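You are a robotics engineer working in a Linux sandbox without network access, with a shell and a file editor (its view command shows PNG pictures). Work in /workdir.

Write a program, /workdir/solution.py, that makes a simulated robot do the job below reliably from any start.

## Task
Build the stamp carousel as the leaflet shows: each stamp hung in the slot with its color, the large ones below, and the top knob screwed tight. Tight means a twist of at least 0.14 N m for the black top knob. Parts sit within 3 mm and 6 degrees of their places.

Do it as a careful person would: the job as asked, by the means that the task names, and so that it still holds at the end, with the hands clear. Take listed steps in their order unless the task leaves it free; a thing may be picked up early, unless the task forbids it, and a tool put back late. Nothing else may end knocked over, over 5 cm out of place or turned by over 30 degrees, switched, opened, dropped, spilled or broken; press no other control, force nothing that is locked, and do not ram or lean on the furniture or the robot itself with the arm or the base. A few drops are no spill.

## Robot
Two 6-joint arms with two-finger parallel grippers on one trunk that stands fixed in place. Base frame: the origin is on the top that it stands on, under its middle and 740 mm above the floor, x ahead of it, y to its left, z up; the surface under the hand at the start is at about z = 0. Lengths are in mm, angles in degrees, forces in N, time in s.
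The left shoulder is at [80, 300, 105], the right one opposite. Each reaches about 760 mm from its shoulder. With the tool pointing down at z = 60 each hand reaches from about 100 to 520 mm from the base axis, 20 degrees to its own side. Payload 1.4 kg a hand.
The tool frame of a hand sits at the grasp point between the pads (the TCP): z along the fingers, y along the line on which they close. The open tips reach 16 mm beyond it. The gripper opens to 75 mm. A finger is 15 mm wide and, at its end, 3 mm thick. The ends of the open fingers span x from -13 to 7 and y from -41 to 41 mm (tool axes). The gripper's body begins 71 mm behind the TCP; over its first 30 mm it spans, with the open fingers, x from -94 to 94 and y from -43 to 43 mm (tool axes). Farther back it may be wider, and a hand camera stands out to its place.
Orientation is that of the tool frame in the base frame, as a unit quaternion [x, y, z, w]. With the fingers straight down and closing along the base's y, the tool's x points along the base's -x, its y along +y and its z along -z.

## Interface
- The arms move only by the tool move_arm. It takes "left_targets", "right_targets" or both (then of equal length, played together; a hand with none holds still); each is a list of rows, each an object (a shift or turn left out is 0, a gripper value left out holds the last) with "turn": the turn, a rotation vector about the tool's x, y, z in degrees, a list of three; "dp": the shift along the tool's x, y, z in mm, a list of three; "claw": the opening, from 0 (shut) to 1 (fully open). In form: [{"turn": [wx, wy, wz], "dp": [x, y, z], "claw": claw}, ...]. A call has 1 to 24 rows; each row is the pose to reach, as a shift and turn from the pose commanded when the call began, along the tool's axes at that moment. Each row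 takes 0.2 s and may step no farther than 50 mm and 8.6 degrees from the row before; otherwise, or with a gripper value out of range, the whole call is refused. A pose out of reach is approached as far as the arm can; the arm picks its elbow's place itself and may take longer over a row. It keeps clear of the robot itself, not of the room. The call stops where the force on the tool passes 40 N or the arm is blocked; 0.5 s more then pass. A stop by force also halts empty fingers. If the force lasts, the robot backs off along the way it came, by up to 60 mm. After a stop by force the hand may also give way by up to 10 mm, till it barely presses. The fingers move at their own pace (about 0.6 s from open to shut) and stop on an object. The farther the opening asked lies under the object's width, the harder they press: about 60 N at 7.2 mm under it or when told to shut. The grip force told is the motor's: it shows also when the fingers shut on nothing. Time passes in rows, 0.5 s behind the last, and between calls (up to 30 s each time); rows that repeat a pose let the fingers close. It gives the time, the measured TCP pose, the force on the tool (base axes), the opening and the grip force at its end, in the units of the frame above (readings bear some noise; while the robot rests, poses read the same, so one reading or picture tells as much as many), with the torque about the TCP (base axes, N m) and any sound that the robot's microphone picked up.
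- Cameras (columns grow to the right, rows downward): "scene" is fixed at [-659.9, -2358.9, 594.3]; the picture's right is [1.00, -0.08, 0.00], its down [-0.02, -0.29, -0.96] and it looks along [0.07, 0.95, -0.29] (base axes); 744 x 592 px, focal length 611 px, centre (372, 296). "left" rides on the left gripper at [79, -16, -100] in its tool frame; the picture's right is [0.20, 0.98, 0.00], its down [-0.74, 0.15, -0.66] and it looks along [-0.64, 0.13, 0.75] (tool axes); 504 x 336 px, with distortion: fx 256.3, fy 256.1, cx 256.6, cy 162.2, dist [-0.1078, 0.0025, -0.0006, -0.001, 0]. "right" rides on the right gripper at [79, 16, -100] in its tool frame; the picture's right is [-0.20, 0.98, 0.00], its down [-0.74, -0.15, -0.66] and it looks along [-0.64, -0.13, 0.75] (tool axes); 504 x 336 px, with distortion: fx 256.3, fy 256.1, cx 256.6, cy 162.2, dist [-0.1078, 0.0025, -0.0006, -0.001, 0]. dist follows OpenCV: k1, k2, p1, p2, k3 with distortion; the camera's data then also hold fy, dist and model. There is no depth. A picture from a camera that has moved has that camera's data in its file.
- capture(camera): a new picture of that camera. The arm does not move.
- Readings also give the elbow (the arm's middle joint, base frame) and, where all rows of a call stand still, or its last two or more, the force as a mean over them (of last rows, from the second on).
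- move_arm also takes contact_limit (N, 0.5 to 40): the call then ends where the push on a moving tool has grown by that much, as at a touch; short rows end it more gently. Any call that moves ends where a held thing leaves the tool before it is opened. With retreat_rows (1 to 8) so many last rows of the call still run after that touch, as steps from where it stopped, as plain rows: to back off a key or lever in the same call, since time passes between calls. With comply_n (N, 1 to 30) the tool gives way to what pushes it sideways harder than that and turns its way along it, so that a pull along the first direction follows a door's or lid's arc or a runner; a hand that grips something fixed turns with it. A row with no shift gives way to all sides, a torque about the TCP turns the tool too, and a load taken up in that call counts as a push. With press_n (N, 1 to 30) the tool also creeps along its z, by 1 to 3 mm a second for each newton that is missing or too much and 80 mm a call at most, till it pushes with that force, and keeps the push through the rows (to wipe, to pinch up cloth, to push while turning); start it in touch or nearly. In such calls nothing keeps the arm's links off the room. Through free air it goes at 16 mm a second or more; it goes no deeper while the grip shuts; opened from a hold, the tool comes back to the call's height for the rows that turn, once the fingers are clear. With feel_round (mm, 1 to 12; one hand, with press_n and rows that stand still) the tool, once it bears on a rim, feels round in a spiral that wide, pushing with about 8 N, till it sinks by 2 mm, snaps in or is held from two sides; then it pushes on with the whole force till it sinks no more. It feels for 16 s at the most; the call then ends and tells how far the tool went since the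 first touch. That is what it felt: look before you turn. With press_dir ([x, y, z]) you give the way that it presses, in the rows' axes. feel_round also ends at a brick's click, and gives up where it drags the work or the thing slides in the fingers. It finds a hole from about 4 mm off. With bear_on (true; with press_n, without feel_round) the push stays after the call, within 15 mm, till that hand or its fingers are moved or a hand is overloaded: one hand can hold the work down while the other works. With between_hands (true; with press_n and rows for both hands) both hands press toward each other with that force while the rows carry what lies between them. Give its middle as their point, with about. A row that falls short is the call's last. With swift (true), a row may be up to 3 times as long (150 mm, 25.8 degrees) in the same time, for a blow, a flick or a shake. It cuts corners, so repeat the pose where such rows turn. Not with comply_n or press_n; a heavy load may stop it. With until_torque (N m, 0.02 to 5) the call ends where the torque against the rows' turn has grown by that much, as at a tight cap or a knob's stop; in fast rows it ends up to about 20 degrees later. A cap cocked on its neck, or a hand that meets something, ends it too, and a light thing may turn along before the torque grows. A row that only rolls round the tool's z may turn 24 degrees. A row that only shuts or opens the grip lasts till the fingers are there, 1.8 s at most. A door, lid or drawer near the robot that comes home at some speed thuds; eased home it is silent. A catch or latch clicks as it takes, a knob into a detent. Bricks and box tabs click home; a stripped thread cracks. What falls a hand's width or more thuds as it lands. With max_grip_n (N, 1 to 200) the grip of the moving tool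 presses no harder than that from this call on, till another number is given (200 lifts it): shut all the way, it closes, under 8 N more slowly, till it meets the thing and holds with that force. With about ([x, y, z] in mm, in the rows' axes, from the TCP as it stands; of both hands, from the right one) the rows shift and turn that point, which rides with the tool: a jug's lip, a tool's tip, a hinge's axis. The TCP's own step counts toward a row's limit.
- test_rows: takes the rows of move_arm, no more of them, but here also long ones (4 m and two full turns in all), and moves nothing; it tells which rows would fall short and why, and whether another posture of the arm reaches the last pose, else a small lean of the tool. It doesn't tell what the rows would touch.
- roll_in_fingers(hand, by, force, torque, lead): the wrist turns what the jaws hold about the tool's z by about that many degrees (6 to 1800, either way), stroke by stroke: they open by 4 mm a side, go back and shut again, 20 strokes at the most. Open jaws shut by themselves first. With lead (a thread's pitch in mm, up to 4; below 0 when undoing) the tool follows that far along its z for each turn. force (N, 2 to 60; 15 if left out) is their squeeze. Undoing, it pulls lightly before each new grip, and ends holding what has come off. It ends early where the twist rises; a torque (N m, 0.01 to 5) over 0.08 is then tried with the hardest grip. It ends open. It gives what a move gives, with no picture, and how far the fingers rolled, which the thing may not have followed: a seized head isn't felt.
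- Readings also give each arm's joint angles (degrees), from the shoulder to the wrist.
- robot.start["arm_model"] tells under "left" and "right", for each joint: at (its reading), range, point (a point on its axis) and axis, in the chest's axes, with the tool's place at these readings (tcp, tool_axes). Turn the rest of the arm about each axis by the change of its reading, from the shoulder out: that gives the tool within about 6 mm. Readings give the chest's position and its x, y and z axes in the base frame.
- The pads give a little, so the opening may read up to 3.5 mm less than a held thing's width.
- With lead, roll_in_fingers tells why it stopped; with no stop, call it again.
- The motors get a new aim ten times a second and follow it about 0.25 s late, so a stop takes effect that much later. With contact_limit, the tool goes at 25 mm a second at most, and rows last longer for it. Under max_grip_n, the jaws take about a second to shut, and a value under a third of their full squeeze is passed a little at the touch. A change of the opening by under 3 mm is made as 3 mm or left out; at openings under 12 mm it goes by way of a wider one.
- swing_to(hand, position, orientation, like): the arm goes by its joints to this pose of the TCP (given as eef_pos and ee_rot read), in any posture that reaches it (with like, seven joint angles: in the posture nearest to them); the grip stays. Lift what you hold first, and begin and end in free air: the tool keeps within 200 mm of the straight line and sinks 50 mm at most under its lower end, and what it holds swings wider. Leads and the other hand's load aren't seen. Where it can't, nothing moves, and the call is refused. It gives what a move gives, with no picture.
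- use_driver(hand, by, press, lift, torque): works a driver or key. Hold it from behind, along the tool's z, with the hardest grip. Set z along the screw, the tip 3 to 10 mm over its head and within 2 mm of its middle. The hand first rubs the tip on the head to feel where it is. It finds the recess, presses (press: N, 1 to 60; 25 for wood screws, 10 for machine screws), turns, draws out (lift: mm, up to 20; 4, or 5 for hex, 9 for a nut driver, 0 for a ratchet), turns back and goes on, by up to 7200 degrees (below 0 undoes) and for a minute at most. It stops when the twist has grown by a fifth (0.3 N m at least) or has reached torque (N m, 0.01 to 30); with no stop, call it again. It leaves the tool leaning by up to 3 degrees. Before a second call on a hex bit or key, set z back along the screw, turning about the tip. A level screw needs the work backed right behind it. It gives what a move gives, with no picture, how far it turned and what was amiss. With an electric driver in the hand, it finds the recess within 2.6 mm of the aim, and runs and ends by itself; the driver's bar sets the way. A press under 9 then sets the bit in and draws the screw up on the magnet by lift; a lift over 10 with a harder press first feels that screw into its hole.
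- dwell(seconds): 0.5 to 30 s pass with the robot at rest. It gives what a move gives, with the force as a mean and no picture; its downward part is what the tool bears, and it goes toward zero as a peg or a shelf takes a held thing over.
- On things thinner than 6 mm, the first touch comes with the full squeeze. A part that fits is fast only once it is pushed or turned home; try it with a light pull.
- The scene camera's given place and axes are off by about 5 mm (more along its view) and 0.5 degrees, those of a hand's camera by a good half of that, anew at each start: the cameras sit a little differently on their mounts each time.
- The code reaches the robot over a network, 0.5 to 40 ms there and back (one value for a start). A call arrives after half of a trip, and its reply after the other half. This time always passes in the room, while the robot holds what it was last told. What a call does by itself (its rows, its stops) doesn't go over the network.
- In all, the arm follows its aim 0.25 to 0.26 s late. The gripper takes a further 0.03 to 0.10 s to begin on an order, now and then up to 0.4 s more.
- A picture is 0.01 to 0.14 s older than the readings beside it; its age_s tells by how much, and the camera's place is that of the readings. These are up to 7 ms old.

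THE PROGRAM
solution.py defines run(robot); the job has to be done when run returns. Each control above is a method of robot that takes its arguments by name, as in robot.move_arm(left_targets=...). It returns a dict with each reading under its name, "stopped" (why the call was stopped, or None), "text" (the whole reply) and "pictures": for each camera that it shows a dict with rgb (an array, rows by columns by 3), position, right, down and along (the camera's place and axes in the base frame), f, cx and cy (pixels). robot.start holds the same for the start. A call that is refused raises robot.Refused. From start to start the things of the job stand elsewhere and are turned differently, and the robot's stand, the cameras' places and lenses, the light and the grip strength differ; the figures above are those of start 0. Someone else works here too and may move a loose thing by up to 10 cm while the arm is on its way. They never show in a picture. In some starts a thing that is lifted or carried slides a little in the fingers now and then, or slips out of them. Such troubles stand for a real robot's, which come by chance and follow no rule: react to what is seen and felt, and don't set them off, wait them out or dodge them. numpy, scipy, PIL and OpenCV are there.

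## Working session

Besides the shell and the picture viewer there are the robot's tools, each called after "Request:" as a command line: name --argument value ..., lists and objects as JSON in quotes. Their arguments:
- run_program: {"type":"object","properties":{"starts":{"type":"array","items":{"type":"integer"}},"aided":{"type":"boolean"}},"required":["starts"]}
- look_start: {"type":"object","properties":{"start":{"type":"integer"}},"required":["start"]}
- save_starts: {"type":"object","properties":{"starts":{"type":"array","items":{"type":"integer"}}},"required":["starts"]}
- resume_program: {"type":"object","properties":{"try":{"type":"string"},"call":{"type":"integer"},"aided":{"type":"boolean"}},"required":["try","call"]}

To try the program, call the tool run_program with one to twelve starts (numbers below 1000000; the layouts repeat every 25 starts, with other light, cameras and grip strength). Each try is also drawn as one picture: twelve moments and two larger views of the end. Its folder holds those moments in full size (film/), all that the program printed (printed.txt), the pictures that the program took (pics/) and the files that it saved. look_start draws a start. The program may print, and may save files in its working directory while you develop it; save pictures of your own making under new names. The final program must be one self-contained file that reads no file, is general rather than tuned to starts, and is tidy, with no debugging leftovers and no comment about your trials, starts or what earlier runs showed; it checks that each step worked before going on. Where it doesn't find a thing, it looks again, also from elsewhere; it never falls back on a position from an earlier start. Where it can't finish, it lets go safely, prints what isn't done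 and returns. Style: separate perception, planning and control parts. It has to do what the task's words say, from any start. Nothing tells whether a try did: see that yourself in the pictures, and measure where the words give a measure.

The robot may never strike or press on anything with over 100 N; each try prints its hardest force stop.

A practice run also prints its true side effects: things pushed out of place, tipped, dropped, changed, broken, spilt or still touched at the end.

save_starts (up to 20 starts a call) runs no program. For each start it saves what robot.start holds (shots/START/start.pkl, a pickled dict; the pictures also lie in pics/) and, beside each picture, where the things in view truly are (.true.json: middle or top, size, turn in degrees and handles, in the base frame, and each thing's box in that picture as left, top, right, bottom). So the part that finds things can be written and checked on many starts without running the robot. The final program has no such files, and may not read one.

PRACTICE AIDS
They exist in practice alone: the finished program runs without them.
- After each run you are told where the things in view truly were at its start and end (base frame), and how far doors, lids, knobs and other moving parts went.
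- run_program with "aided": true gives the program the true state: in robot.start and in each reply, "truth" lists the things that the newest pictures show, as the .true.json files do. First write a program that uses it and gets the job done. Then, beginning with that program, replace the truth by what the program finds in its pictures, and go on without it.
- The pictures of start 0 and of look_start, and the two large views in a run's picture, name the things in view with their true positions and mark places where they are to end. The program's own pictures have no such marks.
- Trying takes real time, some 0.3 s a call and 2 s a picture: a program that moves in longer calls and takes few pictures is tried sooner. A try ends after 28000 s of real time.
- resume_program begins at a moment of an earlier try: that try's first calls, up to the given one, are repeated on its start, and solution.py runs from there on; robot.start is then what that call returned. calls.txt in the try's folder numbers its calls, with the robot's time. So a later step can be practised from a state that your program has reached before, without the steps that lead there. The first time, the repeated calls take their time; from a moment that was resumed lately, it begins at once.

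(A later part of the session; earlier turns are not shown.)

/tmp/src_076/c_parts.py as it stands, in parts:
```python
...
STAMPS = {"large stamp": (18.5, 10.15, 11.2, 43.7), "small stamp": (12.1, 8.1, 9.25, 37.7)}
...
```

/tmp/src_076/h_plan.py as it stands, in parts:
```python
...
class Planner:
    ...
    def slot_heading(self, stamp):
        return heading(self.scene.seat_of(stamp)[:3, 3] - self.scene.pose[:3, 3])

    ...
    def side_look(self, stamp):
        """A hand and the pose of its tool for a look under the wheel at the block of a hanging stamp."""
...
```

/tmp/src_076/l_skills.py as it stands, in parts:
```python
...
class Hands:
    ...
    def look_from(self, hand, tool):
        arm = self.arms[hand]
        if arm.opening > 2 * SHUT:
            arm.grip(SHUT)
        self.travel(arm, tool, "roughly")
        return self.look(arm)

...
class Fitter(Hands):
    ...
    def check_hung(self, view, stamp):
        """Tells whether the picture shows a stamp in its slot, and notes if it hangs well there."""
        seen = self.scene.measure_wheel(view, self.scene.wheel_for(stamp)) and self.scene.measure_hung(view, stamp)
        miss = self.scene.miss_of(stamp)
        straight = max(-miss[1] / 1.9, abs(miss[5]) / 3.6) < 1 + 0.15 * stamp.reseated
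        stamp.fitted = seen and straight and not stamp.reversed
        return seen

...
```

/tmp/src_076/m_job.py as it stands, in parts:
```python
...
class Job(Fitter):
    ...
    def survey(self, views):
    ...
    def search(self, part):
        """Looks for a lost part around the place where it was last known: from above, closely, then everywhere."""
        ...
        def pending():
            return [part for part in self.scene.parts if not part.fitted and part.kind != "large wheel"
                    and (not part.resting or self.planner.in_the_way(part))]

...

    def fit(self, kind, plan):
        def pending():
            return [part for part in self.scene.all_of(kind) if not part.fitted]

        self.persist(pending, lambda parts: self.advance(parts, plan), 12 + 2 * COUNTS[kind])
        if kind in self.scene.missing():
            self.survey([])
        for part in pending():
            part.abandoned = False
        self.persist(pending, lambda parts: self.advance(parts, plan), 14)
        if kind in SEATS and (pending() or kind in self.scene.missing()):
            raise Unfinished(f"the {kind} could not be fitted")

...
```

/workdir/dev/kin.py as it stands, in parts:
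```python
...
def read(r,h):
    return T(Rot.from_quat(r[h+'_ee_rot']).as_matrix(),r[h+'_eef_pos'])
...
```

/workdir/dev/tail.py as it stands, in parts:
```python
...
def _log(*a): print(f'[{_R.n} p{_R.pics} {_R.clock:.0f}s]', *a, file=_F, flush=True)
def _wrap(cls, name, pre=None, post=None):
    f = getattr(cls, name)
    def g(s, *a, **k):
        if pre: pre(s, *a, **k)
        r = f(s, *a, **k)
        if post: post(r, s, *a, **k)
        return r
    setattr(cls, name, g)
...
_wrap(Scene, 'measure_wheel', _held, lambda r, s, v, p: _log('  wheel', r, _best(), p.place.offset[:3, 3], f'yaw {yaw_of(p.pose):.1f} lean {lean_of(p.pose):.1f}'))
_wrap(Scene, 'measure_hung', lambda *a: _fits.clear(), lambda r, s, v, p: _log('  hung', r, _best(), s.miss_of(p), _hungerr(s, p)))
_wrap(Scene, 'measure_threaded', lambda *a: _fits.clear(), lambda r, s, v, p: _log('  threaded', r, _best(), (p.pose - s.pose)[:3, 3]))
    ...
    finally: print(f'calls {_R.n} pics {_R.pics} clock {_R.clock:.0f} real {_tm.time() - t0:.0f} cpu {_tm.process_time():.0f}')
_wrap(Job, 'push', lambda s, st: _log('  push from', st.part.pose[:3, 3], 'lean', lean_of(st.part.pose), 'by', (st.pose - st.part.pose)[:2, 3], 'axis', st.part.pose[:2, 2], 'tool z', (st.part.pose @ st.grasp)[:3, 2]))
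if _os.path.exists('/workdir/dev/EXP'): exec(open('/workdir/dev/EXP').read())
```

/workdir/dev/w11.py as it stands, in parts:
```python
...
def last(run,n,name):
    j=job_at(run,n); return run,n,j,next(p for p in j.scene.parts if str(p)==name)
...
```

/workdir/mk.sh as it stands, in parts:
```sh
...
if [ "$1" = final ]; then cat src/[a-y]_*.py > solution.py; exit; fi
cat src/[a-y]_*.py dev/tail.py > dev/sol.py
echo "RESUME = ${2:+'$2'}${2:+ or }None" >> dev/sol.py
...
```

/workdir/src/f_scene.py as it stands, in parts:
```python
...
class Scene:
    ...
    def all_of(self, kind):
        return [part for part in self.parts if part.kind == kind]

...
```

```bash
cd /workdir; python3 - <<'E'
import glob,re,collections,numpy as np
C=collections.Counter(); per=[]
for f in sorted(glob.glob('runs/05[358]*/trace.txt')+glob.glob('runs/062*/trace.txt')):
    side=False; cur=None; last={}; rel=False
    for l in open(f):
        m=re.search(r'\] (SLOT|TURN) \w+ (\w+ \w+) stamp',l)
        if m: cur=m[2]; act=m[1]; rel=False; side=False
        if 'release at' in l: rel=True
        if 'side look' in l and rel: side=l.strip()[-28:]
        m=re.search(r'hung (True|False) sup ([\d.]+) n (\d+).*\[(.*)\]',l)
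        if m and rel:
            C[(act,cur[:5],bool(side),int(m[3])>80)]+=1; last[cur]=(int(m[3])>80,side)
    per.append(sum(not v[0] for v in last.values()))
for k in sorted(C): print(k,C[k])
print(per)
E
grep -n "def lookout" -A26 src/h_plan.py; grep -n "def reseat" -A16 src/h_plan.py;  grep -n "def hang" -A60 src/h_plan.py | head -120
```

```text
('SLOT', 'large', False, False) 22
('SLOT', 'large', False, True) 5
('SLOT', 'large', True, True) 333
('SLOT', 'small', False, False) 26
('SLOT', 'small', True, True) 247
('TURN', 'large', False, False) 6
('TURN', 'large', True, True) 82
('TURN', 'small', False, False) 25
('TURN', 'small', True, True) 61
[4, 0, 1, 1, 2, 0, 1, 3, 1, 0, 0, 1, 1, 2, 1, 0, 3, 0, 1, 3, 1, 1, 5, 2, 2, 0, 3, 1, 0, 1, 2, 0, 2, 2, 1, 2, 2, 5, 1, 1, 0, 1, 2, 1, 1, 1]
483:    def lookout(self, tools, point, room, sight):
484-        """The best hand and pose of these for a look at a point; sight prices the rays from there to the camera."""
485-        best = (np.inf, None, None)
486-        for hand in self.hands:
487-            model = self.arms[hand].model
488-            joints = model.joints(tools)
489-            free = self.space(hand, floor=ROUTE_FLOOR).clearance(joints, SHUT)
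490-            possible = (free > room) & (joint_ease(joints) > 6) & ~model.hides(joints, point)
491-            costs = np.where(possible, self.penalties(hand, tools), np.inf)
492-            costs += sight((tools @ model.mount)[:, :3, 3] - point) + self.SWITCH * (hand != self.last[0])
493-            costs += np.nan_to_num(abs(joints[:, 4:]) / 160).sum(1)
494-            best = min(best, (costs.min(), hand, tools[costs.argmin()]), key=lambda option: option[0])
495-        if best[0] == np.inf:
496-            raise Trouble("no hand can look there")
497-        return best[1:]
498-
499-    def close_look(self, point, facing=None):
500-        """A hand and the pose of its tool for a close look at the point, if possible along the direction facing."""
501-        def sight(rays):
502-            slant = unit(rays)[:, 2] if facing is None else abs(unit(rays) @ facing)
503-            return abs(np.linalg.norm(rays, axis=1) - 263) / 100 + 3 * abs(slant - 0.8)
504-
505-        tools = aimed_tools(point, HEADINGS[::2], (-15, 0, 15, 30, 45, 60), (100, 150, 210, 270, 330))
506-        return self.lookout(tools, point, 18, sight)
507-
508-    def side_look(self, stamp):
509-        """A hand and the pose of its tool for a look under the wheel at the block of a hanging stamp."""
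465:    def reseat(self, stamp):
466-        """The best way to take hold of a stamp where it hangs."""
467-        wheel, grasps = self.scene.wheel_for(stamp), GRIPS[stamp.kind].grasps
468-        tables = {hand: self.slot_costs(hand, wheel, self.slot_heading(stamp), grasps) for hand in self.hands}
469-        return cheapest(Step(costs.min(), "turn", hand, stamp, grasps[least(costs)]) for hand, costs in tables.items())
470-
471-    def stroke(self, knob):
472-        """The best way to turn the knob: the grasp in the post's frame at which a stroke starts, and its angle."""
473-        grasps, steps = GRIPS["knob"].grasps, []
474-        for hand in self.hands:
475-            tools = self.scene.pose @ standing(0, 0, [SEATS["knob"], POST_HOVER + 12])[None, None] @ grasps[:, :, None]
476-            costs = self.space(hand, [knob]).costs(tools, GRIPS["knob"].narrow_opening)
477-            costs += self.penalties(hand, tools[:, :, 0]) + ((TILTS - 36) / 15) ** 2
478-            for width in range(4, 12):
479-                worst = np.max([np.roll(costs, shift, 0) for shift in range(width + 1)], 0)
480-                steps.append(Step(worst.min() - 0.3 * width, "turn", hand, knob, grasps[least(worst)], angle=-10 * width))
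481-        return cheapest(steps)
403:    def hang(self, stamps):
404-        """The next step toward hanging one of these stamps: with the wheel as it stands, after
405-        turning the wheel, or after standing the stamp elsewhere."""
406-        wheel, holds = self.scene.wheel_for(stamps[0]), self.holds(stamps)
407-        usual, count = GRIPS[stamps[0].kind].grasps, 360 // TURN_STEP
408-
409-        @functools.cache
410-        def table(hand, notch):
411-            angle = yaw_of(wheel.pose) + notch * TURN_STEP
412-            return self.slot_costs(hand, wheel, angle, usual), 0 if self.has_passage(hand, wheel, angle) else np.inf
413-
414:        def hanging(hand, stamp, shift):
415-            return sum(table(hand, (self.notch(wheel, stamp) + shift) % count))
416-
417-        if holds and holds[0].ways is None:
418-            hold, angle = holds[0], self.slot_heading(holds[0].part)
419-            steps = [hold.step(self.slot_costs(hold.hand, wheel, angle, hold.grasps), "slot")]
420-            steps *= self.has_passage(hold.hand, wheel, angle)
421-        else:
422-            steps = [hold.step(hanging(hold.hand, hold.part, 0), "slot") for hold in holds]
423-        if cheapest(steps).cost < self.TURN + 1.5:
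424-            return cheapest(steps)
425-        turns = self.turns(wheel, lambda hand, notch: table(hand, notch % count)[0])
426-        for hold, (shift, turn) in itertools.product(holds, turns.items()):
427-            if shift and hold.ways is not None:
428-                steps.append(replace(turn, cost=turn.cost + (hold.costs + hanging(hold.hand, hold.part, shift)).min()))
429-        if cheapest(steps).cost > self.RELAY + 2:
430-            for hold in holds:
431-                steps.append(self.relay(hold, {hand: np.min([turn.cost + hanging(hand, hold.part, shift)
432-                                                             for shift, turn in turns.items()], 0)
433-                                               for hand in self.hands}))
434-                if steps[-1].cost < self.RELAY + 4:
435-                    break
436-        return cheapest(steps)
437-
438-    @staticmethod
439-    def notch(wheel, stamp):
440-        """The angle of a stamp's slot on the wheel, in steps of turning."""
441-        return wheel.dots.index(stamp.color) * 360 // len(wheel.dots) // TURN_STEP
442-
443-    def slot_heading(self, stamp):
444-        return heading(self.scene.seat_of(stamp)[:3, 3] - self.scene.pose[:3, 3])
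445-
446-    def turns(self, wheel, table):
447-        """For each number of notches that the wheel can be turned by its stamps: the first step, at the whole cost."""
448-        count, grasps = 360 // TURN_STEP, GRIPS[CARRIES[wheel.kind]].grasps
449-        hung = [stamp for stamp in self.scene.all_of(CARRIES[wheel.kind]) if stamp.fitted]
450-        best, queue = {0: Step(0.0)}, [0]
451-        while queue:
452-            shift = queue.pop(0)
453-            for hand, stamp, sense in itertools.product(self.hands, hung, (-1, 1)):
454-                start = self.notch(wheel, stamp) + shift
455-                costs = table(hand, start)
456-                for notches in range(sense, 9 * sense, sense):
457-                    costs = np.maximum(costs, table(hand, start + notches))
458-                    cost, end = best[shift].cost + self.TURN + 0.5 * costs.min(), (shift + notches) % count
459-                    if cost < best.get(end, Step(np.inf)).cost - 0.01:
460-                        best[end] = replace(best[shift], cost=cost) if shift else Step(
461-                            cost, "turn", hand, stamp, grasps[least(costs)], angle=notches * TURN_STEP)
462-                        queue.append(end)
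463-        return best
464-
465-    def reseat(self, stamp):
466-        """The best way to take hold of a stamp where it hangs."""
467-        wheel, grasps = self.scene.wheel_for(stamp), GRIPS[stamp.kind].grasps
468-        tables = {hand: self.slot_costs(hand, wheel, self.slot_heading(stamp), grasps) for hand in self.hands}
469-        return cheapest(Step(costs.min(), "turn", hand, stamp, grasps[least(costs)]) for hand, costs in tables.items())
470-
471-    def stroke(self, knob):
472-        """The best way to turn the knob: the grasp in the post's frame at which a stroke starts, and its angle."""
473-        grasps, steps = GRIPS["knob"].grasps, []
474-        for hand in self.hands:
```

```bash
cd /workdir; python3 - <<'E'
def sub(p,a,b):
    s=open(p).read(); assert s.count(a)==1,(p,a); open(p,'w').write(s.replace(a,b))
sub('src/m_job.py','''    def fit(self, kind, plan):
''','''    def look_along_rim(self, kind):
        """Checks each hanging stamp that can be seen from the side once more, now that it has its neighbors."""
        hung = [stamp for stamp in self.scene.all_of(kind) if stamp.fitted]
        for stamp in sorted(hung, key=lambda stamp: self.planner.slot_heading(stamp) % 360):
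            with suppress(Trouble):
                self.check_hung(self.look_from(*self.planner.side_look(stamp)), stamp)

    def fit(self, kind, plan):
''')
sub('src/m_job.py','''            self.survey([])
        for part in pending():''','''            self.survey([])
        if kind in STAMPS:
            self.look_along_rim(kind)
        for part in pending():''')
s=open('dev/tail.py').read()
if 'look_along_rim' not in s:
    s=s.replace("_wrap(Job, 'push',","_wrap(Job, 'look_along_rim', lambda s, k: _log('AUDIT', k), lambda r, s, k: _log('AUDITED', [str(p) for p in s.scene.all_of(k) if not p.fitted]))\n_wrap(Job, 'push',")
    s=s.replace("lambda r, s, v, p: _log('  hung', r,","lambda r, s, v, p: _log('  hung', r, p.color,")
    open('dev/tail.py','w').write(s)
E
./mk.sh dev
```

```text
(no output)
```

Request:
run_program --starts '[802,715,810,811,812,813,814,815,816,817,818,819]' --aided true

```text
start 802: the program ran to its end; ended at 2482 s after 1326 calls; force stops 0; side effects: none; picture: runs/077_start802/film.png
truly, at the start (base frame, mm): long wooden sleeve middle [476.0, -91.0, 33.0], turned -72.0 degrees; large stamp wheel middle [418.0, 87.0, 15.0], turned -61.0 degrees; large red stamp middle [202.0, 120.0, 32.0], turned -40.0 degrees; large blue stamp middle [287.0, 244.0, 32.0], turned -133.0 degrees; large yellow stamp middle [193.0, 195.0, 32.0], turned 139.0 degrees; large purple stamp middle [360.0, 257.0, 32.0], turned 30.0 degrees; large teal stamp middle [175.0, -56.0, 32.0], turned -137.0 degrees; large orange stamp middle [248.0, -6.0, 32.0], turned -179.0 degrees; short wooden sleeve middle [306.0, -420.0, 23.0], turned 98.0 degrees; small stamp wheel middle [450.0, -395.0, 15.0], turned -70.0 degrees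; small black stamp middle [303.0, -279.0, 29.0], turned 1.0 degrees; small orange stamp middle [217.0, -438.0, 29.0], turned -146.0 degrees; small green stamp middle [379.0, -275.0, 29.0], turned -148.0 degrees; small red stamp middle [432.0, -105.0, 29.0], turned 9.0 degrees; small blue stamp middle [258.0, -523.0, 29.0], turned 25.0 degrees; small yellow stamp middle [428.0, -243.0, 29.0], turned -115.0 degrees
truly, at the end (base frame, mm): long wooden sleeve middle [332.0, -159.0, 51.0], turned -62.0 degrees; large stamp wheel middle [332.0, -159.0, 98.0], turned 30.0 degrees; large red stamp middle [391.0, -123.0, 75.0], turned 122.0 degrees; large blue stamp middle [350.0, -92.0, 75.0], turned 165.0 degrees; large yellow stamp middle [296.0, -99.0, 75.0], turned -150.0 degrees; large purple stamp middle [265.0, -140.0, 75.0], turned -104.0 degrees; large green stamp middle [271.0, -193.0, 75.0], turned -59.0 degrees; large pink stamp middle [313.0, -225.0, 75.0], turned -14.0 degrees; large teal stamp middle [366.0, -219.0, 75.0], turned 29.0 degrees; large orange stamp middle [398.0, -177.0, 75.0], turned 75.0 degrees; short wooden sleeve middle [332.0, -159.0, 136.0], turned 94.0 degrees; small stamp wheel middle [332.0, -159.0, 173.0], turned -131.0 degrees; small black stamp middle [298.0, -198.0, 153.0], turned -43.0 degrees; small orange stamp middle [349.0, -209.0, 153.0], turned 19.0 degrees; small green stamp middle [382.0, -169.0, 153.0], turned 80.0 degrees; small red stamp middle [365.0, -120.0, 153.0], turned 139.0 degrees
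The carousel is built and its knob is tight.
VERDICT ?brass collar ?black top knob -2/-0.3/bl0 1/-0.2/gr4 1/-0.4/pu3 -1/-1.0/te6 0/-0.9/re3 1/-1.0/gr2 2/-0.9/re0 2/-0.5/bl4 0/-1.6/or7 0/-0.6/bl1 !small yellow stamp 45/101.6/ye3 0/-0.0/ye2 1/-1.3/pi5 0/0.8/or1
calls 1326 pics 278 clock 2482 real 1493 cpu 151

start 715: the program ran to its end; ended at 1840 s after 931 calls; force stops 0; side effects: none; picture: runs/077_start715/film.png
truly, at the start (base frame, mm): long wooden sleeve middle [428.0, 232.0, 33.0], turned -110.0 degrees; large stamp wheel middle [424.0, 383.0, 15.0], turned -69.0 degrees; large red stamp middle [423.0, 534.0, 32.0], turned 167.0 degrees; large blue stamp middle [180.0, 438.0, 32.0], turned -118.0 degrees; large yellow stamp middle [121.0, 129.0, 32.0], turned 168.0 degrees; large green stamp middle [283.0, 534.0, 32.0], turned 177.0 degrees; large teal stamp middle [307.0, 23.0, 32.0], turned 2.0 degrees; large orange stamp middle [470.0, 109.0, 32.0], turned -166.0 degrees; short wooden sleeve middle [484.0, 175.0, 23.0], turned 96.0 degrees; small stamp wheel middle [448.0, -123.0, 15.0], turned 84.0 degrees; small black stamp middle [90.0, -134.0, 29.0], turned 169.0 degrees; small orange stamp middle [187.0, 110.0, 29.0], turned 141.0 degrees; small green stamp middle [170.0, 165.0, 29.0], turned -3.0 degrees; small red stamp middle [388.0, 4.0, 29.0], turned -105.0 degrees; small blue stamp middle [196.0, -169.0, 29.0], turned 168.0 degrees; small yellow stamp middle [118.0, 11.0, 29.0], turned 21.0 degrees
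truly, at the end (base frame, mm): long wooden sleeve middle [335.0, 140.0, 51.0], turned -133.0 degrees; large stamp wheel middle [335.0, 141.0, 98.0], turned -31.0 degrees; large red stamp middle [395.0, 105.0, 75.0], turned 60.0 degrees; large blue stamp middle [402.0, 157.0, 75.0], turned 104.0 degrees; large purple stamp middle [318.0, 208.0, 75.0], turned -166.0 degrees; large green stamp middle [274.0, 177.0, 75.0], turned -120.0 degrees; large pink stamp middle [268.0, 124.0, 75.0], turned -75.0 degrees; large teal stamp middle [299.0, 80.0, 75.0], turned -31.0 degrees; large orange stamp middle [351.0, 74.0, 75.0], turned 14.0 degrees; short wooden sleeve middle [335.0, 141.0, 136.0], turned -169.0 degrees; small stamp wheel middle [334.0, 141.0, 173.0], turned -81.0 degrees; small black stamp middle [343.0, 91.0, 153.0], turned 8.0 degrees; small orange stamp middle [383.0, 124.0, 153.0], turned 70.0 degrees; small green stamp middle [374.0, 174.0, 153.0], turned 129.0 degrees; small red stamp middle [325.0, 192.0, 153.0], turned -171.0 degrees; small blue stamp middle [286.0, 160.0, 153.0], turned -111.0 degrees
Trying again: stopped in row 23 (left hand): the held thing left the tool; the commanded pose is now the measured one.
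The carousel is built and its knob is tight.
VERDICT ?brass collar ?black top knob 1/0.8/gr4 0/-1.1/or7 0/0.8/te6 1/-0.0/re0 0/-0.2/re3 0/-0.4/bl4 0/-1.4/ye2 0/-0.1/gr2 1/-0.9/pi5 1/-0.1/or1 -1/-1.2/bl0 0/-1.1/bl1 0/-0.9/pu3 !small yellow stamp 147/304.2/ye1
calls 931 pics 204 clock 1840 real 1171 cpu 99

start 810: the program ran to its end; ended at 1853 s after 944 calls; force stops 0; side effects: none; picture: runs/077_start810/film.png
truly, at the start (base frame, mm): long wooden sleeve middle [427.0, 232.0, 33.0], turned 104.0 degrees; large stamp wheel middle [435.0, 431.0, 15.0], turned -94.0 degrees; large red stamp middle [306.0, 565.0, 32.0], turned 132.0 degrees; large blue stamp middle [296.0, 285.0, 32.0], turned -37.0 degrees; large yellow stamp middle [370.0, 244.0, 32.0], turned 126.0 degrees; large green stamp middle [216.0, 392.0, 32.0], turned -71.0 degrees; large pink stamp middle [274.0, 483.0, 32.0], turned 143.0 degrees; large teal stamp middle [299.0, 369.0, 32.0], turned -70.0 degrees; large orange stamp middle [59.0, 452.0, 32.0], turned 104.0 degrees; short wooden sleeve middle [465.0, 178.0, 23.0], turned -73.0 degrees; small stamp wheel middle [398.0, -55.0, 15.0], turned 131.0 degrees; small orange stamp middle [175.0, 131.0, 29.0], turned -146.0 degrees; small green stamp middle [258.0, -202.0, 29.0], turned 176.0 degrees; small red stamp middle [225.0, 156.0, 29.0], turned -12.0 degrees; small blue stamp middle [227.0, 86.0, 29.0], turned -99.0 degrees; small yellow stamp middle [444.0, 277.0, 29.0], turned 133.0 degrees
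truly, at the end (base frame, mm): large stamp wheel middle [334.0, 143.0, 98.0], turned -38.0 degrees; large red stamp middle [388.0, 100.0, 75.0], turned 53.0 degrees; large blue stamp middle [402.0, 152.0, 75.0], turned 97.0 degrees; large green stamp middle [279.0, 186.0, 75.0], turned -128.0 degrees; large pink stamp middle [264.0, 134.0, 75.0], turned -83.0 degrees; large teal stamp middle [290.0, 89.0, 75.0], turned -38.0 degrees; large orange stamp middle [343.0, 74.0, 75.0], turned 6.0 degrees; small stamp wheel middle [334.0, 143.0, 173.0], turned 7.0 degrees; small black stamp middle [384.0, 149.0, 153.0], turned 97.0 degrees; small orange stamp middle [354.0, 191.0, 153.0], turned 157.0 degrees; small green stamp middle [302.0, 184.0, 153.0], turned -143.0 degrees; small red stamp middle [283.0, 136.0, 153.0], turned -84.0 degrees; small blue stamp middle [313.0, 97.0, 153.0], turned -21.0 degrees; small yellow stamp middle [365.0, 103.0, 153.0], turned 37.0 degrees; brass collar middle [334.0, 143.0, 192.0], turned -152.0 degrees; black top knob middle [334.0, 143.0, 212.0], turned -15.0 degrees
Trying again: the hand would come too near the robot's body.
Trying again: row 2 (row 2: the arm would meet the robot's body; short by 5.0 mm and 1.0 degrees).
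Trying again: the small green stamp is not where it was.
The carousel is built and its knob is tight.
VERDICT !short wooden sleeve [ 1.  -3.   0.5] 0/-0.3/te6 0/-1.6/bl0 0/0.0/or1 0/0.0/gr2 0/-0.2/gr4 0/-0.8/pu3 0/-0.8/ye2 1/-1.0/re0 0/0.6/pi5 2/-1.4/bl4 -1/-0.5/re3 0/-1.4/ye5 0/-1.4/bl1 -1/-0.4/or7
calls 944 pics 209 clock 1852 real 1163 cpu 91

start 811: the program ran to its end; ended at 1900 s after 980 calls; force stops 0; side effects: none; picture: runs/077_start811/film.png
truly, at the start (base frame, mm): long wooden sleeve middle [504.0, -325.0, 33.0], turned 65.0 degrees; large stamp wheel middle [421.0, 55.0, 15.0], turned -50.0 degrees; large red stamp middle [203.0, 70.0, 32.0], turned 149.0 degrees; large blue stamp middle [235.0, 13.0, 32.0], turned -42.0 degrees; large yellow stamp middle [205.0, 153.0, 32.0], turned -178.0 degrees; large purple stamp middle [339.0, 261.0, 32.0], turned 158.0 degrees; large green stamp middle [410.0, 248.0, 32.0], turned -102.0 degrees; large pink stamp middle [65.0, -153.0, 32.0], turned 63.0 degrees; large teal stamp middle [229.0, 264.0, 32.0], turned 41.0 degrees; large orange stamp middle [169.0, -183.0, 32.0], turned -150.0 degrees; short wooden sleeve middle [360.0, -290.0, 23.0], turned -120.0 degrees; small stamp wheel middle [422.0, -456.0, 15.0], turned -175.0 degrees; small orange stamp middle [264.0, -371.0, 29.0], turned -71.0 degrees; small green stamp middle [233.0, -187.0, 29.0], turned 92.0 degrees; small blue stamp middle [230.0, -51.0, 29.0], turned 34.0 degrees; small yellow stamp middle [272.0, -279.0, 29.0], turned -169.0 degrees
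truly, at the end (base frame, mm): large stamp wheel middle [334.0, -159.0, 98.0], turned -172.0 degrees; large red stamp middle [265.0, -169.0, 75.0], turned -82.0 degrees; large blue stamp middle [291.0, -213.0, 75.0], turned -38.0 degrees; large yellow stamp middle [342.0, -228.0, 75.0], turned 8.0 degrees; large purple stamp middle [389.0, -201.0, 75.0], turned 53.0 degrees; large green stamp middle [402.0, -149.0, 75.0], turned 97.0 degrees; large pink stamp middle [376.0, -104.0, 75.0], turned 143.0 degrees; large teal stamp middle [324.0, -91.0, 75.0], turned -172.0 degrees; large orange stamp middle [279.0, -117.0, 75.0], turned -127.0 degrees; small stamp wheel middle [334.0, -160.0, 173.0], turned 97.0 degrees; small black stamp middle [327.0, -109.0, 153.0], turned -173.0 degrees; small orange stamp middle [286.0, -139.0, 153.0], turned -110.0 degrees; small green stamp middle [293.0, -191.0, 153.0], turned -57.0 degrees; small red stamp middle [339.0, -210.0, 153.0], turned 8.0 degrees; small blue stamp middle [381.0, -181.0, 153.0], turned 68.0 degrees; small yellow stamp middle [377.0, -128.0, 153.0], turned 126.0 degrees
Trying again: the hand would come too near the robot's body.
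Trying again: the hand would come too near the robot's body.
Trying again: the fingers missed the knob.
Trying again: the knob is not where it was.
The carousel is built and its knob is tight.
VERDICT ?brass collar ?black top knob -4/-0.6/gr2 0/-0.3/re0 1/-1.8/re3 0/-0.8/or7 -1/-1.0/bl1 0/-1.3/te6 1/-0.5/bl4 0/-0.8/pi5 0/-0.5/bl0 -1/1.6/ye5 -1/-1.3/gr4 3/0.4/or1 0/-0.8/pu3 0/-0.5/ye2
calls 980 pics 214 clock 1900 real 1151 cpu 104

start 812: the program ran to its end; ended at 1980 s after 1014 calls; force stops 0; side effects: none; picture: runs/077_start812/film.png
truly, at the start (base frame, mm): long wooden sleeve middle [500.0, 153.0, 33.0], turned 14.0 degrees; large stamp wheel middle [356.0, 382.0, 15.0], turned -5.0 degrees; large red stamp middle [235.0, 226.0, 32.0], turned -107.0 degrees; large blue stamp middle [120.0, 466.0, 32.0], turned -4.0 degrees; large yellow stamp middle [149.0, 32.0, 32.0], turned -24.0 degrees; large purple stamp middle [165.0, 317.0, 32.0], turned -8.0 degrees; large green stamp middle [212.0, 420.0, 32.0], turned -94.0 degrees; large pink stamp middle [269.0, 563.0, 32.0], turned 17.0 degrees; large teal stamp middle [141.0, 527.0, 32.0], turned 36.0 degrees; large orange stamp middle [454.0, 37.0, 32.0], turned -57.0 degrees; short wooden sleeve middle [299.0, 236.0, 23.0], turned -169.0 degrees; small stamp wheel middle [414.0, -107.0, 15.0], turned -130.0 degrees; small orange stamp middle [213.0, 151.0, 29.0], turned -104.0 degrees; small green stamp middle [215.0, 78.0, 29.0], turned 29.0 degrees; small red stamp middle [207.0, 7.0, 29.0], turned 117.0 degrees; small blue stamp middle [97.0, -149.0, 29.0], turned 74.0 degrees
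truly, at the end (base frame, mm): long wooden sleeve middle [335.0, 140.0, 51.0], turned 23.0 degrees; large stamp wheel middle [335.0, 141.0, 98.0], turned -92.0 degrees; large red stamp middle [333.0, 72.0, 75.0], turned -3.0 degrees; large green stamp middle [338.0, 210.0, 75.0], turned 178.0 degrees; large pink stamp middle [288.0, 191.0, 75.0], turned -138.0 degrees; large teal stamp middle [266.0, 144.0, 75.0], turned -91.0 degrees; large orange stamp middle [284.0, 93.0, 75.0], turned -47.0 degrees; small stamp wheel middle [335.0, 141.0, 173.0], turned -83.0 degrees; small black stamp middle [341.0, 90.0, 153.0], turned 9.0 degrees; small orange stamp middle [382.0, 120.0, 153.0], turned 69.0 degrees; small red stamp middle [328.0, 191.0, 153.0], turned -174.0 degrees; small blue stamp middle [288.0, 160.0, 153.0], turned -114.0 degrees; small yellow stamp middle [293.0, 110.0, 153.0], turned -55.0 degrees; brass collar middle [334.0, 140.0, 192.0], turned 66.0 degrees; black top knob middle [335.0, 141.0, 212.0], turned 32.0 degrees; yellow tab card middle [297.0, -382.0, 14.0], turned 0.0 degrees
Trying again: stopped in row 6 (right hand): the held thing left the tool; the commanded pose is now the measured one.
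Trying again: stopped in row 6 (right hand): the held thing left the tool; the commanded pose is now the measured one.
The carousel is built and its knob is tight.
VERDICT ?brass collar ?black top knob 0/-0.6/gr2 -2/-1.2/bl4 0/-0.9/gr4 -1/-1.5/re3 -1/-1.0/re0 -2/-0.9/ye2 2/-0.6/bl0 0/0.0/or7 1/-0.9/te6 -1/-1.4/pi5 0/0.1/bl1 2/-0.5/or1 1/-0.6/pu3 !small yellow stamp -127/354.1/ye4
calls 1014 pics 202 clock 1980 real 1187 cpu 89

start 813: the program ran to its end; ended at 2012 s after 990 calls; force stops 0; side effects: none; picture: runs/077_start813/film.png
truly, at the start (base frame, mm): long wooden sleeve middle [503.0, 43.0, 33.0], turned -139.0 degrees; large stamp wheel middle [451.0, 404.0, 15.0], turned -133.0 degrees; large red stamp middle [270.0, 259.0, 32.0], turned -5.0 degrees; large blue stamp middle [166.0, 293.0, 32.0], turned 101.0 degrees; large purple stamp middle [241.0, 494.0, 32.0], turned -119.0 degrees; large green stamp middle [137.0, -9.0, 32.0], turned 123.0 degrees; large pink stamp middle [248.0, 164.0, 32.0], turned 155.0 degrees; large teal stamp middle [458.0, 181.0, 32.0], turned 101.0 degrees; large orange stamp middle [314.0, 196.0, 32.0], turned 44.0 degrees; short wooden sleeve middle [423.0, 12.0, 23.0], turned -9.0 degrees; small stamp wheel middle [405.0, -244.0, 15.0], turned -102.0 degrees; small black stamp middle [211.0, 108.0, 29.0], turned 63.0 degrees; small orange stamp middle [270.0, -135.0, 29.0], turned 145.0 degrees; small green stamp middle [200.0, -214.0, 29.0], turned 107.0 degrees; small red stamp middle [276.0, -66.0, 29.0], turned 84.0 degrees; small blue stamp middle [136.0, 49.0, 29.0], turned -154.0 degrees
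truly, at the end (base frame, mm): long wooden sleeve middle [334.0, 42.0, 51.0], turned -126.0 degrees; large stamp wheel middle [335.0, 43.0, 98.0], turned 17.0 degrees; large red stamp middle [402.0, 62.0, 75.0], turned 106.0 degrees; large yellow stamp middle [314.0, 108.0, 75.0], turned -164.0 degrees; large purple stamp middle [275.0, 76.0, 75.0], turned -118.0 degrees; large green stamp middle [268.0, 23.0, 75.0], turned -74.0 degrees; large pink stamp middle [302.0, -18.0, 75.0], turned -28.0 degrees; large teal stamp middle [354.0, -24.0, 75.0], turned 16.0 degrees; large orange stamp middle [396.0, 9.0, 75.0], turned 61.0 degrees; short wooden sleeve middle [335.0, 43.0, 136.0], turned 32.0 degrees; small stamp wheel middle [334.0, 42.0, 173.0], turned 149.0 degrees; small black stamp middle [290.0, 69.0, 153.0], turned -120.0 degrees; small orange stamp middle [290.0, 17.0, 153.0], turned -61.0 degrees; small green stamp middle [333.0, -9.0, 153.0], turned 1.0 degrees; small red stamp middle [379.0, 16.0, 153.0], turned 58.0 degrees; small blue stamp middle [379.0, 67.0, 153.0], turned 118.0 degrees
Trying again: stopped in row 6 (left hand): the held thing left the tool; the commanded pose is now the measured one.
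The carousel is built and its knob is tight.
VERDICT ?brass collar ?black top knob -1/-0.4/re8 2/-1.0/gr2 -1/-0.4/te6 -1/-0.0/re3 0/-1.5/pu3 -1/-0.5/bl4 -1/-0.2/or7 0/-0.6/pi5 -1/-0.1/gr4 2/-1.5/bl1 1/-0.4/bl0 0/-1.4/or1 -1/-1.7/ye2 !small yellow stamp 139/344.4/ye4
calls 990 pics 213 clock 2012 real 1288 cpu 129

start 814: the program ran to its end; ended at 2670 s after 1294 calls; force stops 0; side effects: none; picture: runs/077_start814/film.png
truly, at the start (base frame, mm): long wooden sleeve middle [246.0, 126.0, 33.0], turned -109.0 degrees; large stamp wheel middle [391.0, 299.0, 15.0], turned -47.0 degrees; large red stamp middle [218.0, 245.0, 32.0], turned -170.0 degrees; large blue stamp middle [214.0, 506.0, 32.0], turned 30.0 degrees; large yellow stamp middle [165.0, 146.0, 32.0], turned -77.0 degrees; large purple stamp middle [121.0, 71.0, 32.0], turned 108.0 degrees; large green stamp middle [143.0, 318.0, 32.0], turned 53.0 degrees; large pink stamp middle [241.0, 71.0, 32.0], turned 83.0 degrees; large orange stamp middle [442.0, 127.0, 32.0], turned -86.0 degrees; short wooden sleeve middle [212.0, -263.0, 23.0], turned -20.0 degrees; small stamp wheel middle [394.0, -192.0, 15.0], turned -32.0 degrees; small orange stamp middle [207.0, -202.0, 29.0], turned 172.0 degrees; small green stamp middle [159.0, -319.0, 29.0], turned 121.0 degrees; small red stamp middle [152.0, 14.0, 29.0], turned -111.0 degrees; small blue stamp middle [518.0, 32.0, 29.0], turned -141.0 degrees; small yellow stamp middle [267.0, -296.0, 29.0], turned -171.0 degrees
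truly, at the end (base frame, mm): large stamp wheel middle [335.0, 41.0, 98.0], turned 25.0 degrees; large yellow stamp middle [305.0, 104.0, 75.0], turned -153.0 degrees; large purple stamp middle [269.0, 64.0, 75.0], turned -109.0 degrees; large green stamp middle [273.0, 11.0, 75.0], turned -66.0 degrees; large pink stamp middle [310.0, -24.0, 75.0], turned -19.0 degrees; large teal stamp middle [364.0, -22.0, 75.0], turned 25.0 degrees; large orange stamp middle [400.0, 18.0, 75.0], turned 70.0 degrees; small stamp wheel middle [335.0, 41.0, 173.0], turned -66.0 degrees; small black stamp middle [356.0, -6.0, 153.0], turned 23.0 degrees; small orange stamp middle [387.0, 34.0, 153.0], turned 85.0 degrees; small green stamp middle [365.0, 82.0, 153.0], turned 145.0 degrees; small red stamp middle [314.0, 88.0, 153.0], turned -156.0 degrees; small blue stamp middle [283.0, 46.0, 153.0], turned -96.0 degrees; small yellow stamp middle [305.0, 0.0, 153.0], turned -37.0 degrees; brass collar middle [335.0, 40.0, 192.0], turned 10.0 degrees; black top knob middle [335.0, 41.0, 212.0], turned 40.0 degrees
Trying again: stopped in row 7 (left hand): the held thing left the tool; the commanded pose is now the measured one.
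Trying again: the hand would come too near the robot's body.
Trying again: the hand would come too near the robot's body.
Trying again: the hand would come too near the robot's body.
The carousel is built and its knob is tight.
VERDICT !black top knob [-190.   -89.  -196.5] 1/0.2/bl1 1/-1.2/gr2 -1/-0.5/bl0 2/-0.7/re0 1/-0.4/pi5 0/-0.6/te6 -1/-1.2/ye5 1/-0.1/pu3 -1/-1.1/gr4 1/0.5/or1 0/0.2/bl4 0/-1.1/or7 2/-0.2/ye2 0/-0.5/re3
calls 1294 pics 275 clock 2670 real 1570 cpu 227

start 815: the program ran to its end; ended at 1869 s after 958 calls; force stops 0; side effects: none; picture: runs/077_start815/film.png
truly, at the start (base frame, mm): long wooden sleeve middle [428.0, 232.0, 33.0], turned -110.0 degrees; large stamp wheel middle [424.0, 383.0, 15.0], turned -69.0 degrees; large red stamp middle [423.0, 534.0, 32.0], turned 167.0 degrees; large yellow stamp middle [121.0, 129.0, 32.0], turned 168.0 degrees; large green stamp middle [283.0, 534.0, 32.0], turned 177.0 degrees; large pink stamp middle [237.0, 73.0, 32.0], turned 76.0 degrees; large orange stamp middle [470.0, 109.0, 32.0], turned -166.0 degrees; short wooden sleeve middle [484.0, 175.0, 23.0], turned 96.0 degrees; small stamp wheel middle [448.0, -123.0, 15.0], turned 84.0 degrees; small black stamp middle [90.0, -134.0, 29.0], turned 169.0 degrees; small orange stamp middle [187.0, 110.0, 29.0], turned 141.0 degrees; small green stamp middle [170.0, 165.0, 29.0], turned -3.0 degrees; small red stamp middle [388.0, 4.0, 29.0], turned -105.0 degrees; small blue stamp middle [196.0, -169.0, 29.0], turned 168.0 degrees; small yellow stamp middle [118.0, 11.0, 29.0], turned 21.0 degrees; brass collar middle [243.0, 315.0, 4.0], turned 40.0 degrees
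truly, at the end (base frame, mm): large stamp wheel middle [332.0, 141.0, 98.0], turned -35.0 degrees; large red stamp middle [388.0, 100.0, 75.0], turned 54.0 degrees; large blue stamp middle [400.0, 152.0, 75.0], turned 100.0 degrees; large purple stamp middle [319.0, 208.0, 75.0], turned -169.0 degrees; large green stamp middle [275.0, 181.0, 75.0], turned -126.0 degrees; large teal stamp middle [292.0, 84.0, 75.0], turned -35.0 degrees; large orange stamp middle [344.0, 73.0, 75.0], turned 10.0 degrees; short wooden sleeve middle [332.0, 140.0, 136.0], turned -179.0 degrees; small stamp wheel middle [331.0, 140.0, 173.0], turned -161.0 degrees; small black stamp middle [283.0, 124.0, 153.0], turned -71.0 degrees; small orange stamp middle [320.0, 91.0, 153.0], turned -10.0 degrees; small green stamp middle [369.0, 106.0, 153.0], turned 46.0 degrees; small red stamp middle [380.0, 156.0, 153.0], turned 108.0 degrees; small blue stamp middle [341.0, 191.0, 153.0], turned 169.0 degrees; small yellow stamp middle [292.0, 175.0, 153.0], turned -128.0 degrees; brass collar middle [332.0, 141.0, 192.0], turned -16.0 degrees
Trying again: out of reach.
The carousel is built and its knob is tight.
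VERDICT !long wooden sleeve [ 3.  -1.   0.5] !brass collar [ -89.  174. -188.] ?black top knob 0/-0.4/te6 -1/-0.4/gr4 0/-0.9/or7 -1/-0.5/re3 -3/-1.0/gr2 0/-1.1/bl1 -1/-0.6/re0 0/-0.0/bl4 0/0.2/pi5 1/-1.8/or1 0/-0.1/ye2 1/-1.8/pu3 3/0.4/ye5 0/-1.4/bl0
calls 958 pics 201 clock 1869 real 1165 cpu 85

start 816: the program ran to its end; ended at 1807 s after 930 calls; force stops 0; side effects: none; picture: runs/077_start816/film.png
truly, at the start (base frame, mm): long wooden sleeve middle [422.0, 130.0, 33.0], turned 171.0 degrees; large stamp wheel middle [409.0, 291.0, 15.0], turned -81.0 degrees; large blue stamp middle [275.0, 475.0, 32.0], turned 84.0 degrees; large yellow stamp middle [150.0, 178.0, 32.0], turned -46.0 degrees; large purple stamp middle [220.0, 480.0, 32.0], turned -61.0 degrees; large green stamp middle [122.0, 124.0, 32.0], turned -13.0 degrees; large pink stamp middle [224.0, 285.0, 32.0], turned 130.0 degrees; large teal stamp middle [137.0, -20.0, 32.0], turned 90.0 degrees; large orange stamp middle [270.0, 399.0, 32.0], turned -53.0 degrees; short wooden sleeve middle [518.0, 91.0, 23.0], turned -111.0 degrees; small stamp wheel middle [418.0, -193.0, 15.0], turned 70.0 degrees; small black stamp middle [235.0, -42.0, 29.0], turned 101.0 degrees; small orange stamp middle [369.0, -61.0, 29.0], turned -50.0 degrees; small green stamp middle [465.0, -18.0, 29.0], turned -164.0 degrees; small red stamp middle [223.0, -135.0, 29.0], turned -173.0 degrees; small yellow stamp middle [291.0, 145.0, 29.0], turned -6.0 degrees
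truly, at the end (base frame, mm): long wooden sleeve middle [335.0, 40.0, 51.0], turned 163.0 degrees; large stamp wheel middle [335.0, 41.0, 98.0], turned -119.0 degrees; large red stamp middle [302.0, -20.0, 75.0], turned -30.0 degrees; large blue stamp middle [353.0, -26.0, 75.0], turned 16.0 degrees; large yellow stamp middle [396.0, 7.0, 75.0], turned 61.0 degrees; large purple stamp middle [403.0, 60.0, 75.0], turned 105.0 degrees; large pink stamp middle [317.0, 108.0, 75.0], turned -164.0 degrees; large teal stamp middle [275.0, 76.0, 75.0], turned -121.0 degrees; large orange stamp middle [269.0, 23.0, 75.0], turned -75.0 degrees; short wooden sleeve middle [335.0, 40.0, 136.0], turned -155.0 degrees; small stamp wheel middle [335.0, 40.0, 173.0], turned -24.0 degrees; small black stamp middle [382.0, 20.0, 153.0], turned 66.0 degrees; small orange stamp middle [376.0, 70.0, 153.0], turned 127.0 degrees; small green stamp middle [330.0, 91.0, 153.0], turned -175.0 degrees; small red stamp middle [287.0, 62.0, 153.0], turned -115.0 degrees; small blue stamp middle [294.0, 10.0, 153.0], turned -55.0 degrees
Trying again: the small wheel is not where it was.
Trying again: the small black stamp faces another way.
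The carousel is built and its knob is tight.
VERDICT ?brass collar !black top knob [ -72.  -230.  -196.5] -1/-0.8/gr2 1/-1.2/or1 -1/-0.6/re0 -1/-1.6/or7 -1/0.8/gr4 -1/0.8/re3 -2/-0.5/te6 0/-0.6/pi5 -1/0.6/pu3 -1/-1.2/bl4 0/-0.2/ye2 !small yellow stamp 134/309.1/ye1 0/-0.6/bl1 0/-0.9/bl0
calls 930 pics 195 clock 1807 real 1122 cpu 78

start 817: the program ran to its end; ended at 2099 s after 1054 calls; force stops 0; side effects: none; picture: runs/077_start817/film.png
truly, at the start (base frame, mm): long wooden sleeve middle [456.0, -45.0, 33.0], turned 65.0 degrees; large stamp wheel middle [384.0, 153.0, 15.0], turned -90.0 degrees; large blue stamp middle [242.0, 276.0, 32.0], turned 24.0 degrees; large yellow stamp middle [455.0, 356.0, 32.0], turned -108.0 degrees; large purple stamp middle [189.0, 204.0, 32.0], turned 103.0 degrees; large green stamp middle [420.0, 32.0, 32.0], turned -174.0 degrees; large pink stamp middle [137.0, 9.0, 32.0], turned -162.0 degrees; large teal stamp middle [362.0, -203.0, 32.0], turned -150.0 degrees; large orange stamp middle [120.0, -62.0, 32.0], turned 81.0 degrees; short wooden sleeve middle [492.0, 4.0, 23.0], turned 19.0 degrees; small stamp wheel middle [424.0, -313.0, 15.0], turned 180.0 degrees; small black stamp middle [226.0, -366.0, 29.0], turned -178.0 degrees; small orange stamp middle [428.0, -146.0, 29.0], turned -29.0 degrees; small green stamp middle [154.0, -247.0, 29.0], turned -16.0 degrees; small red stamp middle [396.0, -422.0, 29.0], turned 154.0 degrees; small yellow stamp middle [262.0, -213.0, 29.0], turned -135.0 degrees
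truly, at the end (base frame, mm): long wooden sleeve middle [335.0, -56.0, 51.0], turned 48.0 degrees; large stamp wheel middle [334.0, -56.0, 98.0], turned 177.0 degrees; large red stamp middle [265.0, -53.0, 75.0], turned -93.0 degrees; large blue stamp middle [283.0, -104.0, 75.0], turned -49.0 degrees; large yellow stamp middle [330.0, -125.0, 75.0], turned -4.0 degrees; large purple stamp middle [381.0, -108.0, 75.0], turned 42.0 degrees; large green stamp middle [404.0, -61.0, 75.0], turned 86.0 degrees; large teal stamp middle [339.0, 13.0, 75.0], turned 175.0 degrees; large orange stamp middle [288.0, -5.0, 75.0], turned -139.0 degrees; short wooden sleeve middle [335.0, -56.0, 136.0], turned -31.0 degrees; small stamp wheel middle [334.0, -56.0, 173.0], turned 128.0 degrees; small black stamp middle [303.0, -16.0, 153.0], turned -141.0 degrees; small orange stamp middle [284.0, -62.0, 153.0], turned -81.0 degrees; small green stamp middle [315.0, -104.0, 153.0], turned -21.0 degrees; small red stamp middle [366.0, -97.0, 153.0], turned 36.0 degrees; small blue stamp middle [385.0, -48.0, 153.0], turned 98.0 degrees
Trying again: stopped in row 6 (right hand): the held thing left the tool; the commanded pose is now the measured one.
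Trying again: the small orange stamp is not where it was.
Trying again: the small orange stamp faces another way.
Trying again: the hand would come too near the robot's body.
Trying again: the hand would come too near the robot's body.
The carousel is built and its knob is tight.
VERDICT ?brass collar !black top knob [-186.   171.  -196.5] -2/-0.8/te6 -1/0.2/gr4 0/0.1/pu3 1/-1.4/bl0 -1/0.0/bl1 1/-1.6/or1 -2/0.0/re3 1/-0.4/gr2 -1/0.8/ye5 0/-0.9/re0 0/-0.4/bl4 -1/-1.3/or7 -1/0.1/pi5 -1/-0.9/ye2
calls 1054 pics 232 clock 2099 real 1274 cpu 126

start 818: the program ran to its end; ended at 2201 s after 1111 calls; force stops 0; side effects: none; picture: runs/077_start818/film.png
truly, at the start (base frame, mm): long wooden sleeve middle [494.0, -18.0, 33.0], turned 83.0 degrees; large stamp wheel middle [446.0, 266.0, 15.0], turned -65.0 degrees; large red stamp middle [226.0, 216.0, 32.0], turned -119.0 degrees; large blue stamp middle [281.0, 469.0, 32.0], turned 15.0 degrees; large yellow stamp middle [139.0, 10.0, 32.0], turned 31.0 degrees; large purple stamp middle [447.0, 118.0, 32.0], turned -7.0 degrees; large green stamp middle [197.0, 380.0, 32.0], turned -59.0 degrees; large pink stamp middle [220.0, 128.0, 32.0], turned -105.0 degrees; large teal stamp middle [147.0, 156.0, 32.0], turned -119.0 degrees; large orange stamp middle [269.0, 373.0, 32.0], turned -60.0 degrees; short wooden sleeve middle [394.0, -92.0, 23.0], turned -11.0 degrees; small stamp wheel middle [420.0, -254.0, 15.0], turned -86.0 degrees; small black stamp middle [460.0, 31.0, 29.0], turned -150.0 degrees; small orange stamp middle [175.0, -227.0, 29.0], turned -6.0 degrees; small green stamp middle [156.0, -277.0, 29.0], turned -104.0 degrees; small red stamp middle [197.0, 45.0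, 29.0], turned 30.0 degrees
truly, at the end (base frame, mm): large stamp wheel middle [335.0, 42.0, 98.0], turned 105.0 degrees; large red stamp middle [318.0, 110.0, 75.0], turned -164.0 degrees; large blue stamp middle [275.0, 78.0, 75.0], turned -121.0 degrees; large purple stamp middle [299.0, -17.0, 75.0], turned -30.0 degrees; large green stamp middle [353.0, -24.0, 75.0], turned 15.0 degrees; large pink stamp middle [394.0, 7.0, 75.0], turned 60.0 degrees; large teal stamp middle [402.0, 59.0, 75.0], turned 106.0 degrees; short wooden sleeve middle [335.0, 43.0, 136.0], turned 60.0 degrees; small stamp wheel middle [335.0, 42.0, 173.0], turned 155.0 degrees; small black stamp middle [288.0, 63.0, 153.0], turned -115.0 degrees; small orange stamp middle [293.0, 12.0, 153.0], turned -54.0 degrees; small green stamp middle [340.0, -9.0, 153.0], turned 3.0 degrees; small red stamp middle [382.0, 21.0, 153.0], turned 65.0 degrees; small blue stamp middle [377.0, 72.0, 153.0], turned 127.0 degrees; small yellow stamp middle [331.0, 93.0, 153.0], turned -173.0 degrees; brass collar middle [335.0, 43.0, 192.0], turned 40.0 degrees
Trying again: the large teal stamp faces another way.
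Trying again: out of reach.
Trying again: the small green stamp faces another way.
Trying again: the small green stamp faces another way.
Trying again: the hand would come too near the robot's body.
Trying again: the small green stamp is not where it was.
Trying again: the small green stamp faces another way.
The carousel is built and its knob is tight.
VERDICT ?brass collar ?black top knob 0/-0.9/pu3 -1/-0.0/bl1 -2/-0.1/ye2 -2/-0.8/gr2 2/-0.4/bl4 2/-0.8/ye5 1/-0.5/or7 0/-1.6/gr4 0/-0.5/re3 0/-1.4/pi5 1/-0.9/te6 1/0.1/re0 0/-0.5/bl0 1/-0.4/or1
calls 1111 pics 239 clock 2201 real 1303 cpu 122

start 819: the program ran to its end; ended at 2118 s after 1124 calls; force stops 0; side effects: none; picture: runs/077_start819/film.png
truly, at the start (base frame, mm): long wooden sleeve middle [458.0, 78.0, 33.0], turned 61.0 degrees; large stamp wheel middle [447.0, 285.0, 15.0], turned 174.0 degrees; large red stamp middle [442.0, 149.0, 32.0], turned 136.0 degrees; large blue stamp middle [348.0, 107.0, 32.0], turned 122.0 degrees; large yellow stamp middle [266.0, -157.0, 32.0], turned -5.0 degrees; large purple stamp middle [294.0, 123.0, 32.0], turned -82.0 degrees; large green stamp middle [280.0, 276.0, 32.0], turned 40.0 degrees; large teal stamp middle [391.0, 48.0, 32.0], turned -133.0 degrees; large orange stamp middle [207.0, 280.0, 32.0], turned 174.0 degrees; small stamp wheel middle [412.0, -345.0, 15.0], turned -71.0 degrees; small black stamp middle [226.0, -316.0, 29.0], turned 120.0 degrees; small green stamp middle [75.0, 81.0, 29.0], turned -120.0 degrees; small red stamp middle [453.0, -79.0, 29.0], turned 97.0 degrees; small blue stamp middle [461.0, -31.0, 29.0], turned -51.0 degrees; small yellow stamp middle [379.0, -223.0, 29.0], turned 156.0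 degrees; binder front cover middle [465.0, -496.0, 16.0], turned 0.0 degrees
truly, at the end (base frame, mm): large stamp wheel middle [335.0, -59.0, 98.0], turned -167.0 degrees; large red stamp middle [267.0, -74.0, 75.0], turned -76.0 degrees; large blue stamp middle [298.0, -118.0, 75.0], turned -31.0 degrees; large yellow stamp middle [351.0, -126.0, 75.0], turned 13.0 degrees; large purple stamp middle [394.0, -95.0, 75.0], turned 58.0 degrees; large green stamp middle [402.0, -42.0, 75.0], turned 103.0 degrees; large teal stamp middle [319.0, 8.0, 75.0], turned -166.0 degrees; large orange stamp middle [275.0, -23.0, 75.0], turned -123.0 degrees; short wooden sleeve middle [335.0, -60.0, 136.0], turned -162.0 degrees; small stamp wheel middle [335.0, -59.0, 173.0], turned -136.0 degrees; small black stamp middle [299.0, -95.0, 153.0], turned -45.0 degrees; small orange stamp middle [348.0, -109.0, 153.0], turned 14.0 degrees; small green stamp middle [385.0, -73.0, 153.0], turned 72.0 degrees; small red stamp middle [373.0, -24.0, 153.0], turned 133.0 degrees; small blue stamp middle [324.0, -9.0, 153.0], turned -166.0 degrees; small yellow stamp middle [286.0, -45.0, 153.0], turned -109.0 degrees
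Trying again: the collar is not where it was.
The carousel is built and its knob is tight.
VERDICT !brass collar [-116.  168. -188.] ?black top knob 1/-0.4/bl1 0/-0.3/or1 1/-0.4/re0 1/-1.1/te6 0/-0.9/gr4 1/-1.1/bl0 -1/-0.3/re3 0/-0.8/bl4 0/-0.9/pu3 -1/-0.0/or7 0/-0.9/pi5 0/-1.1/ye2 -3/-1.0/ye5 -2/-0.1/gr2
calls 1124 pics 236 clock 2118 real 1242 cpu 118
```

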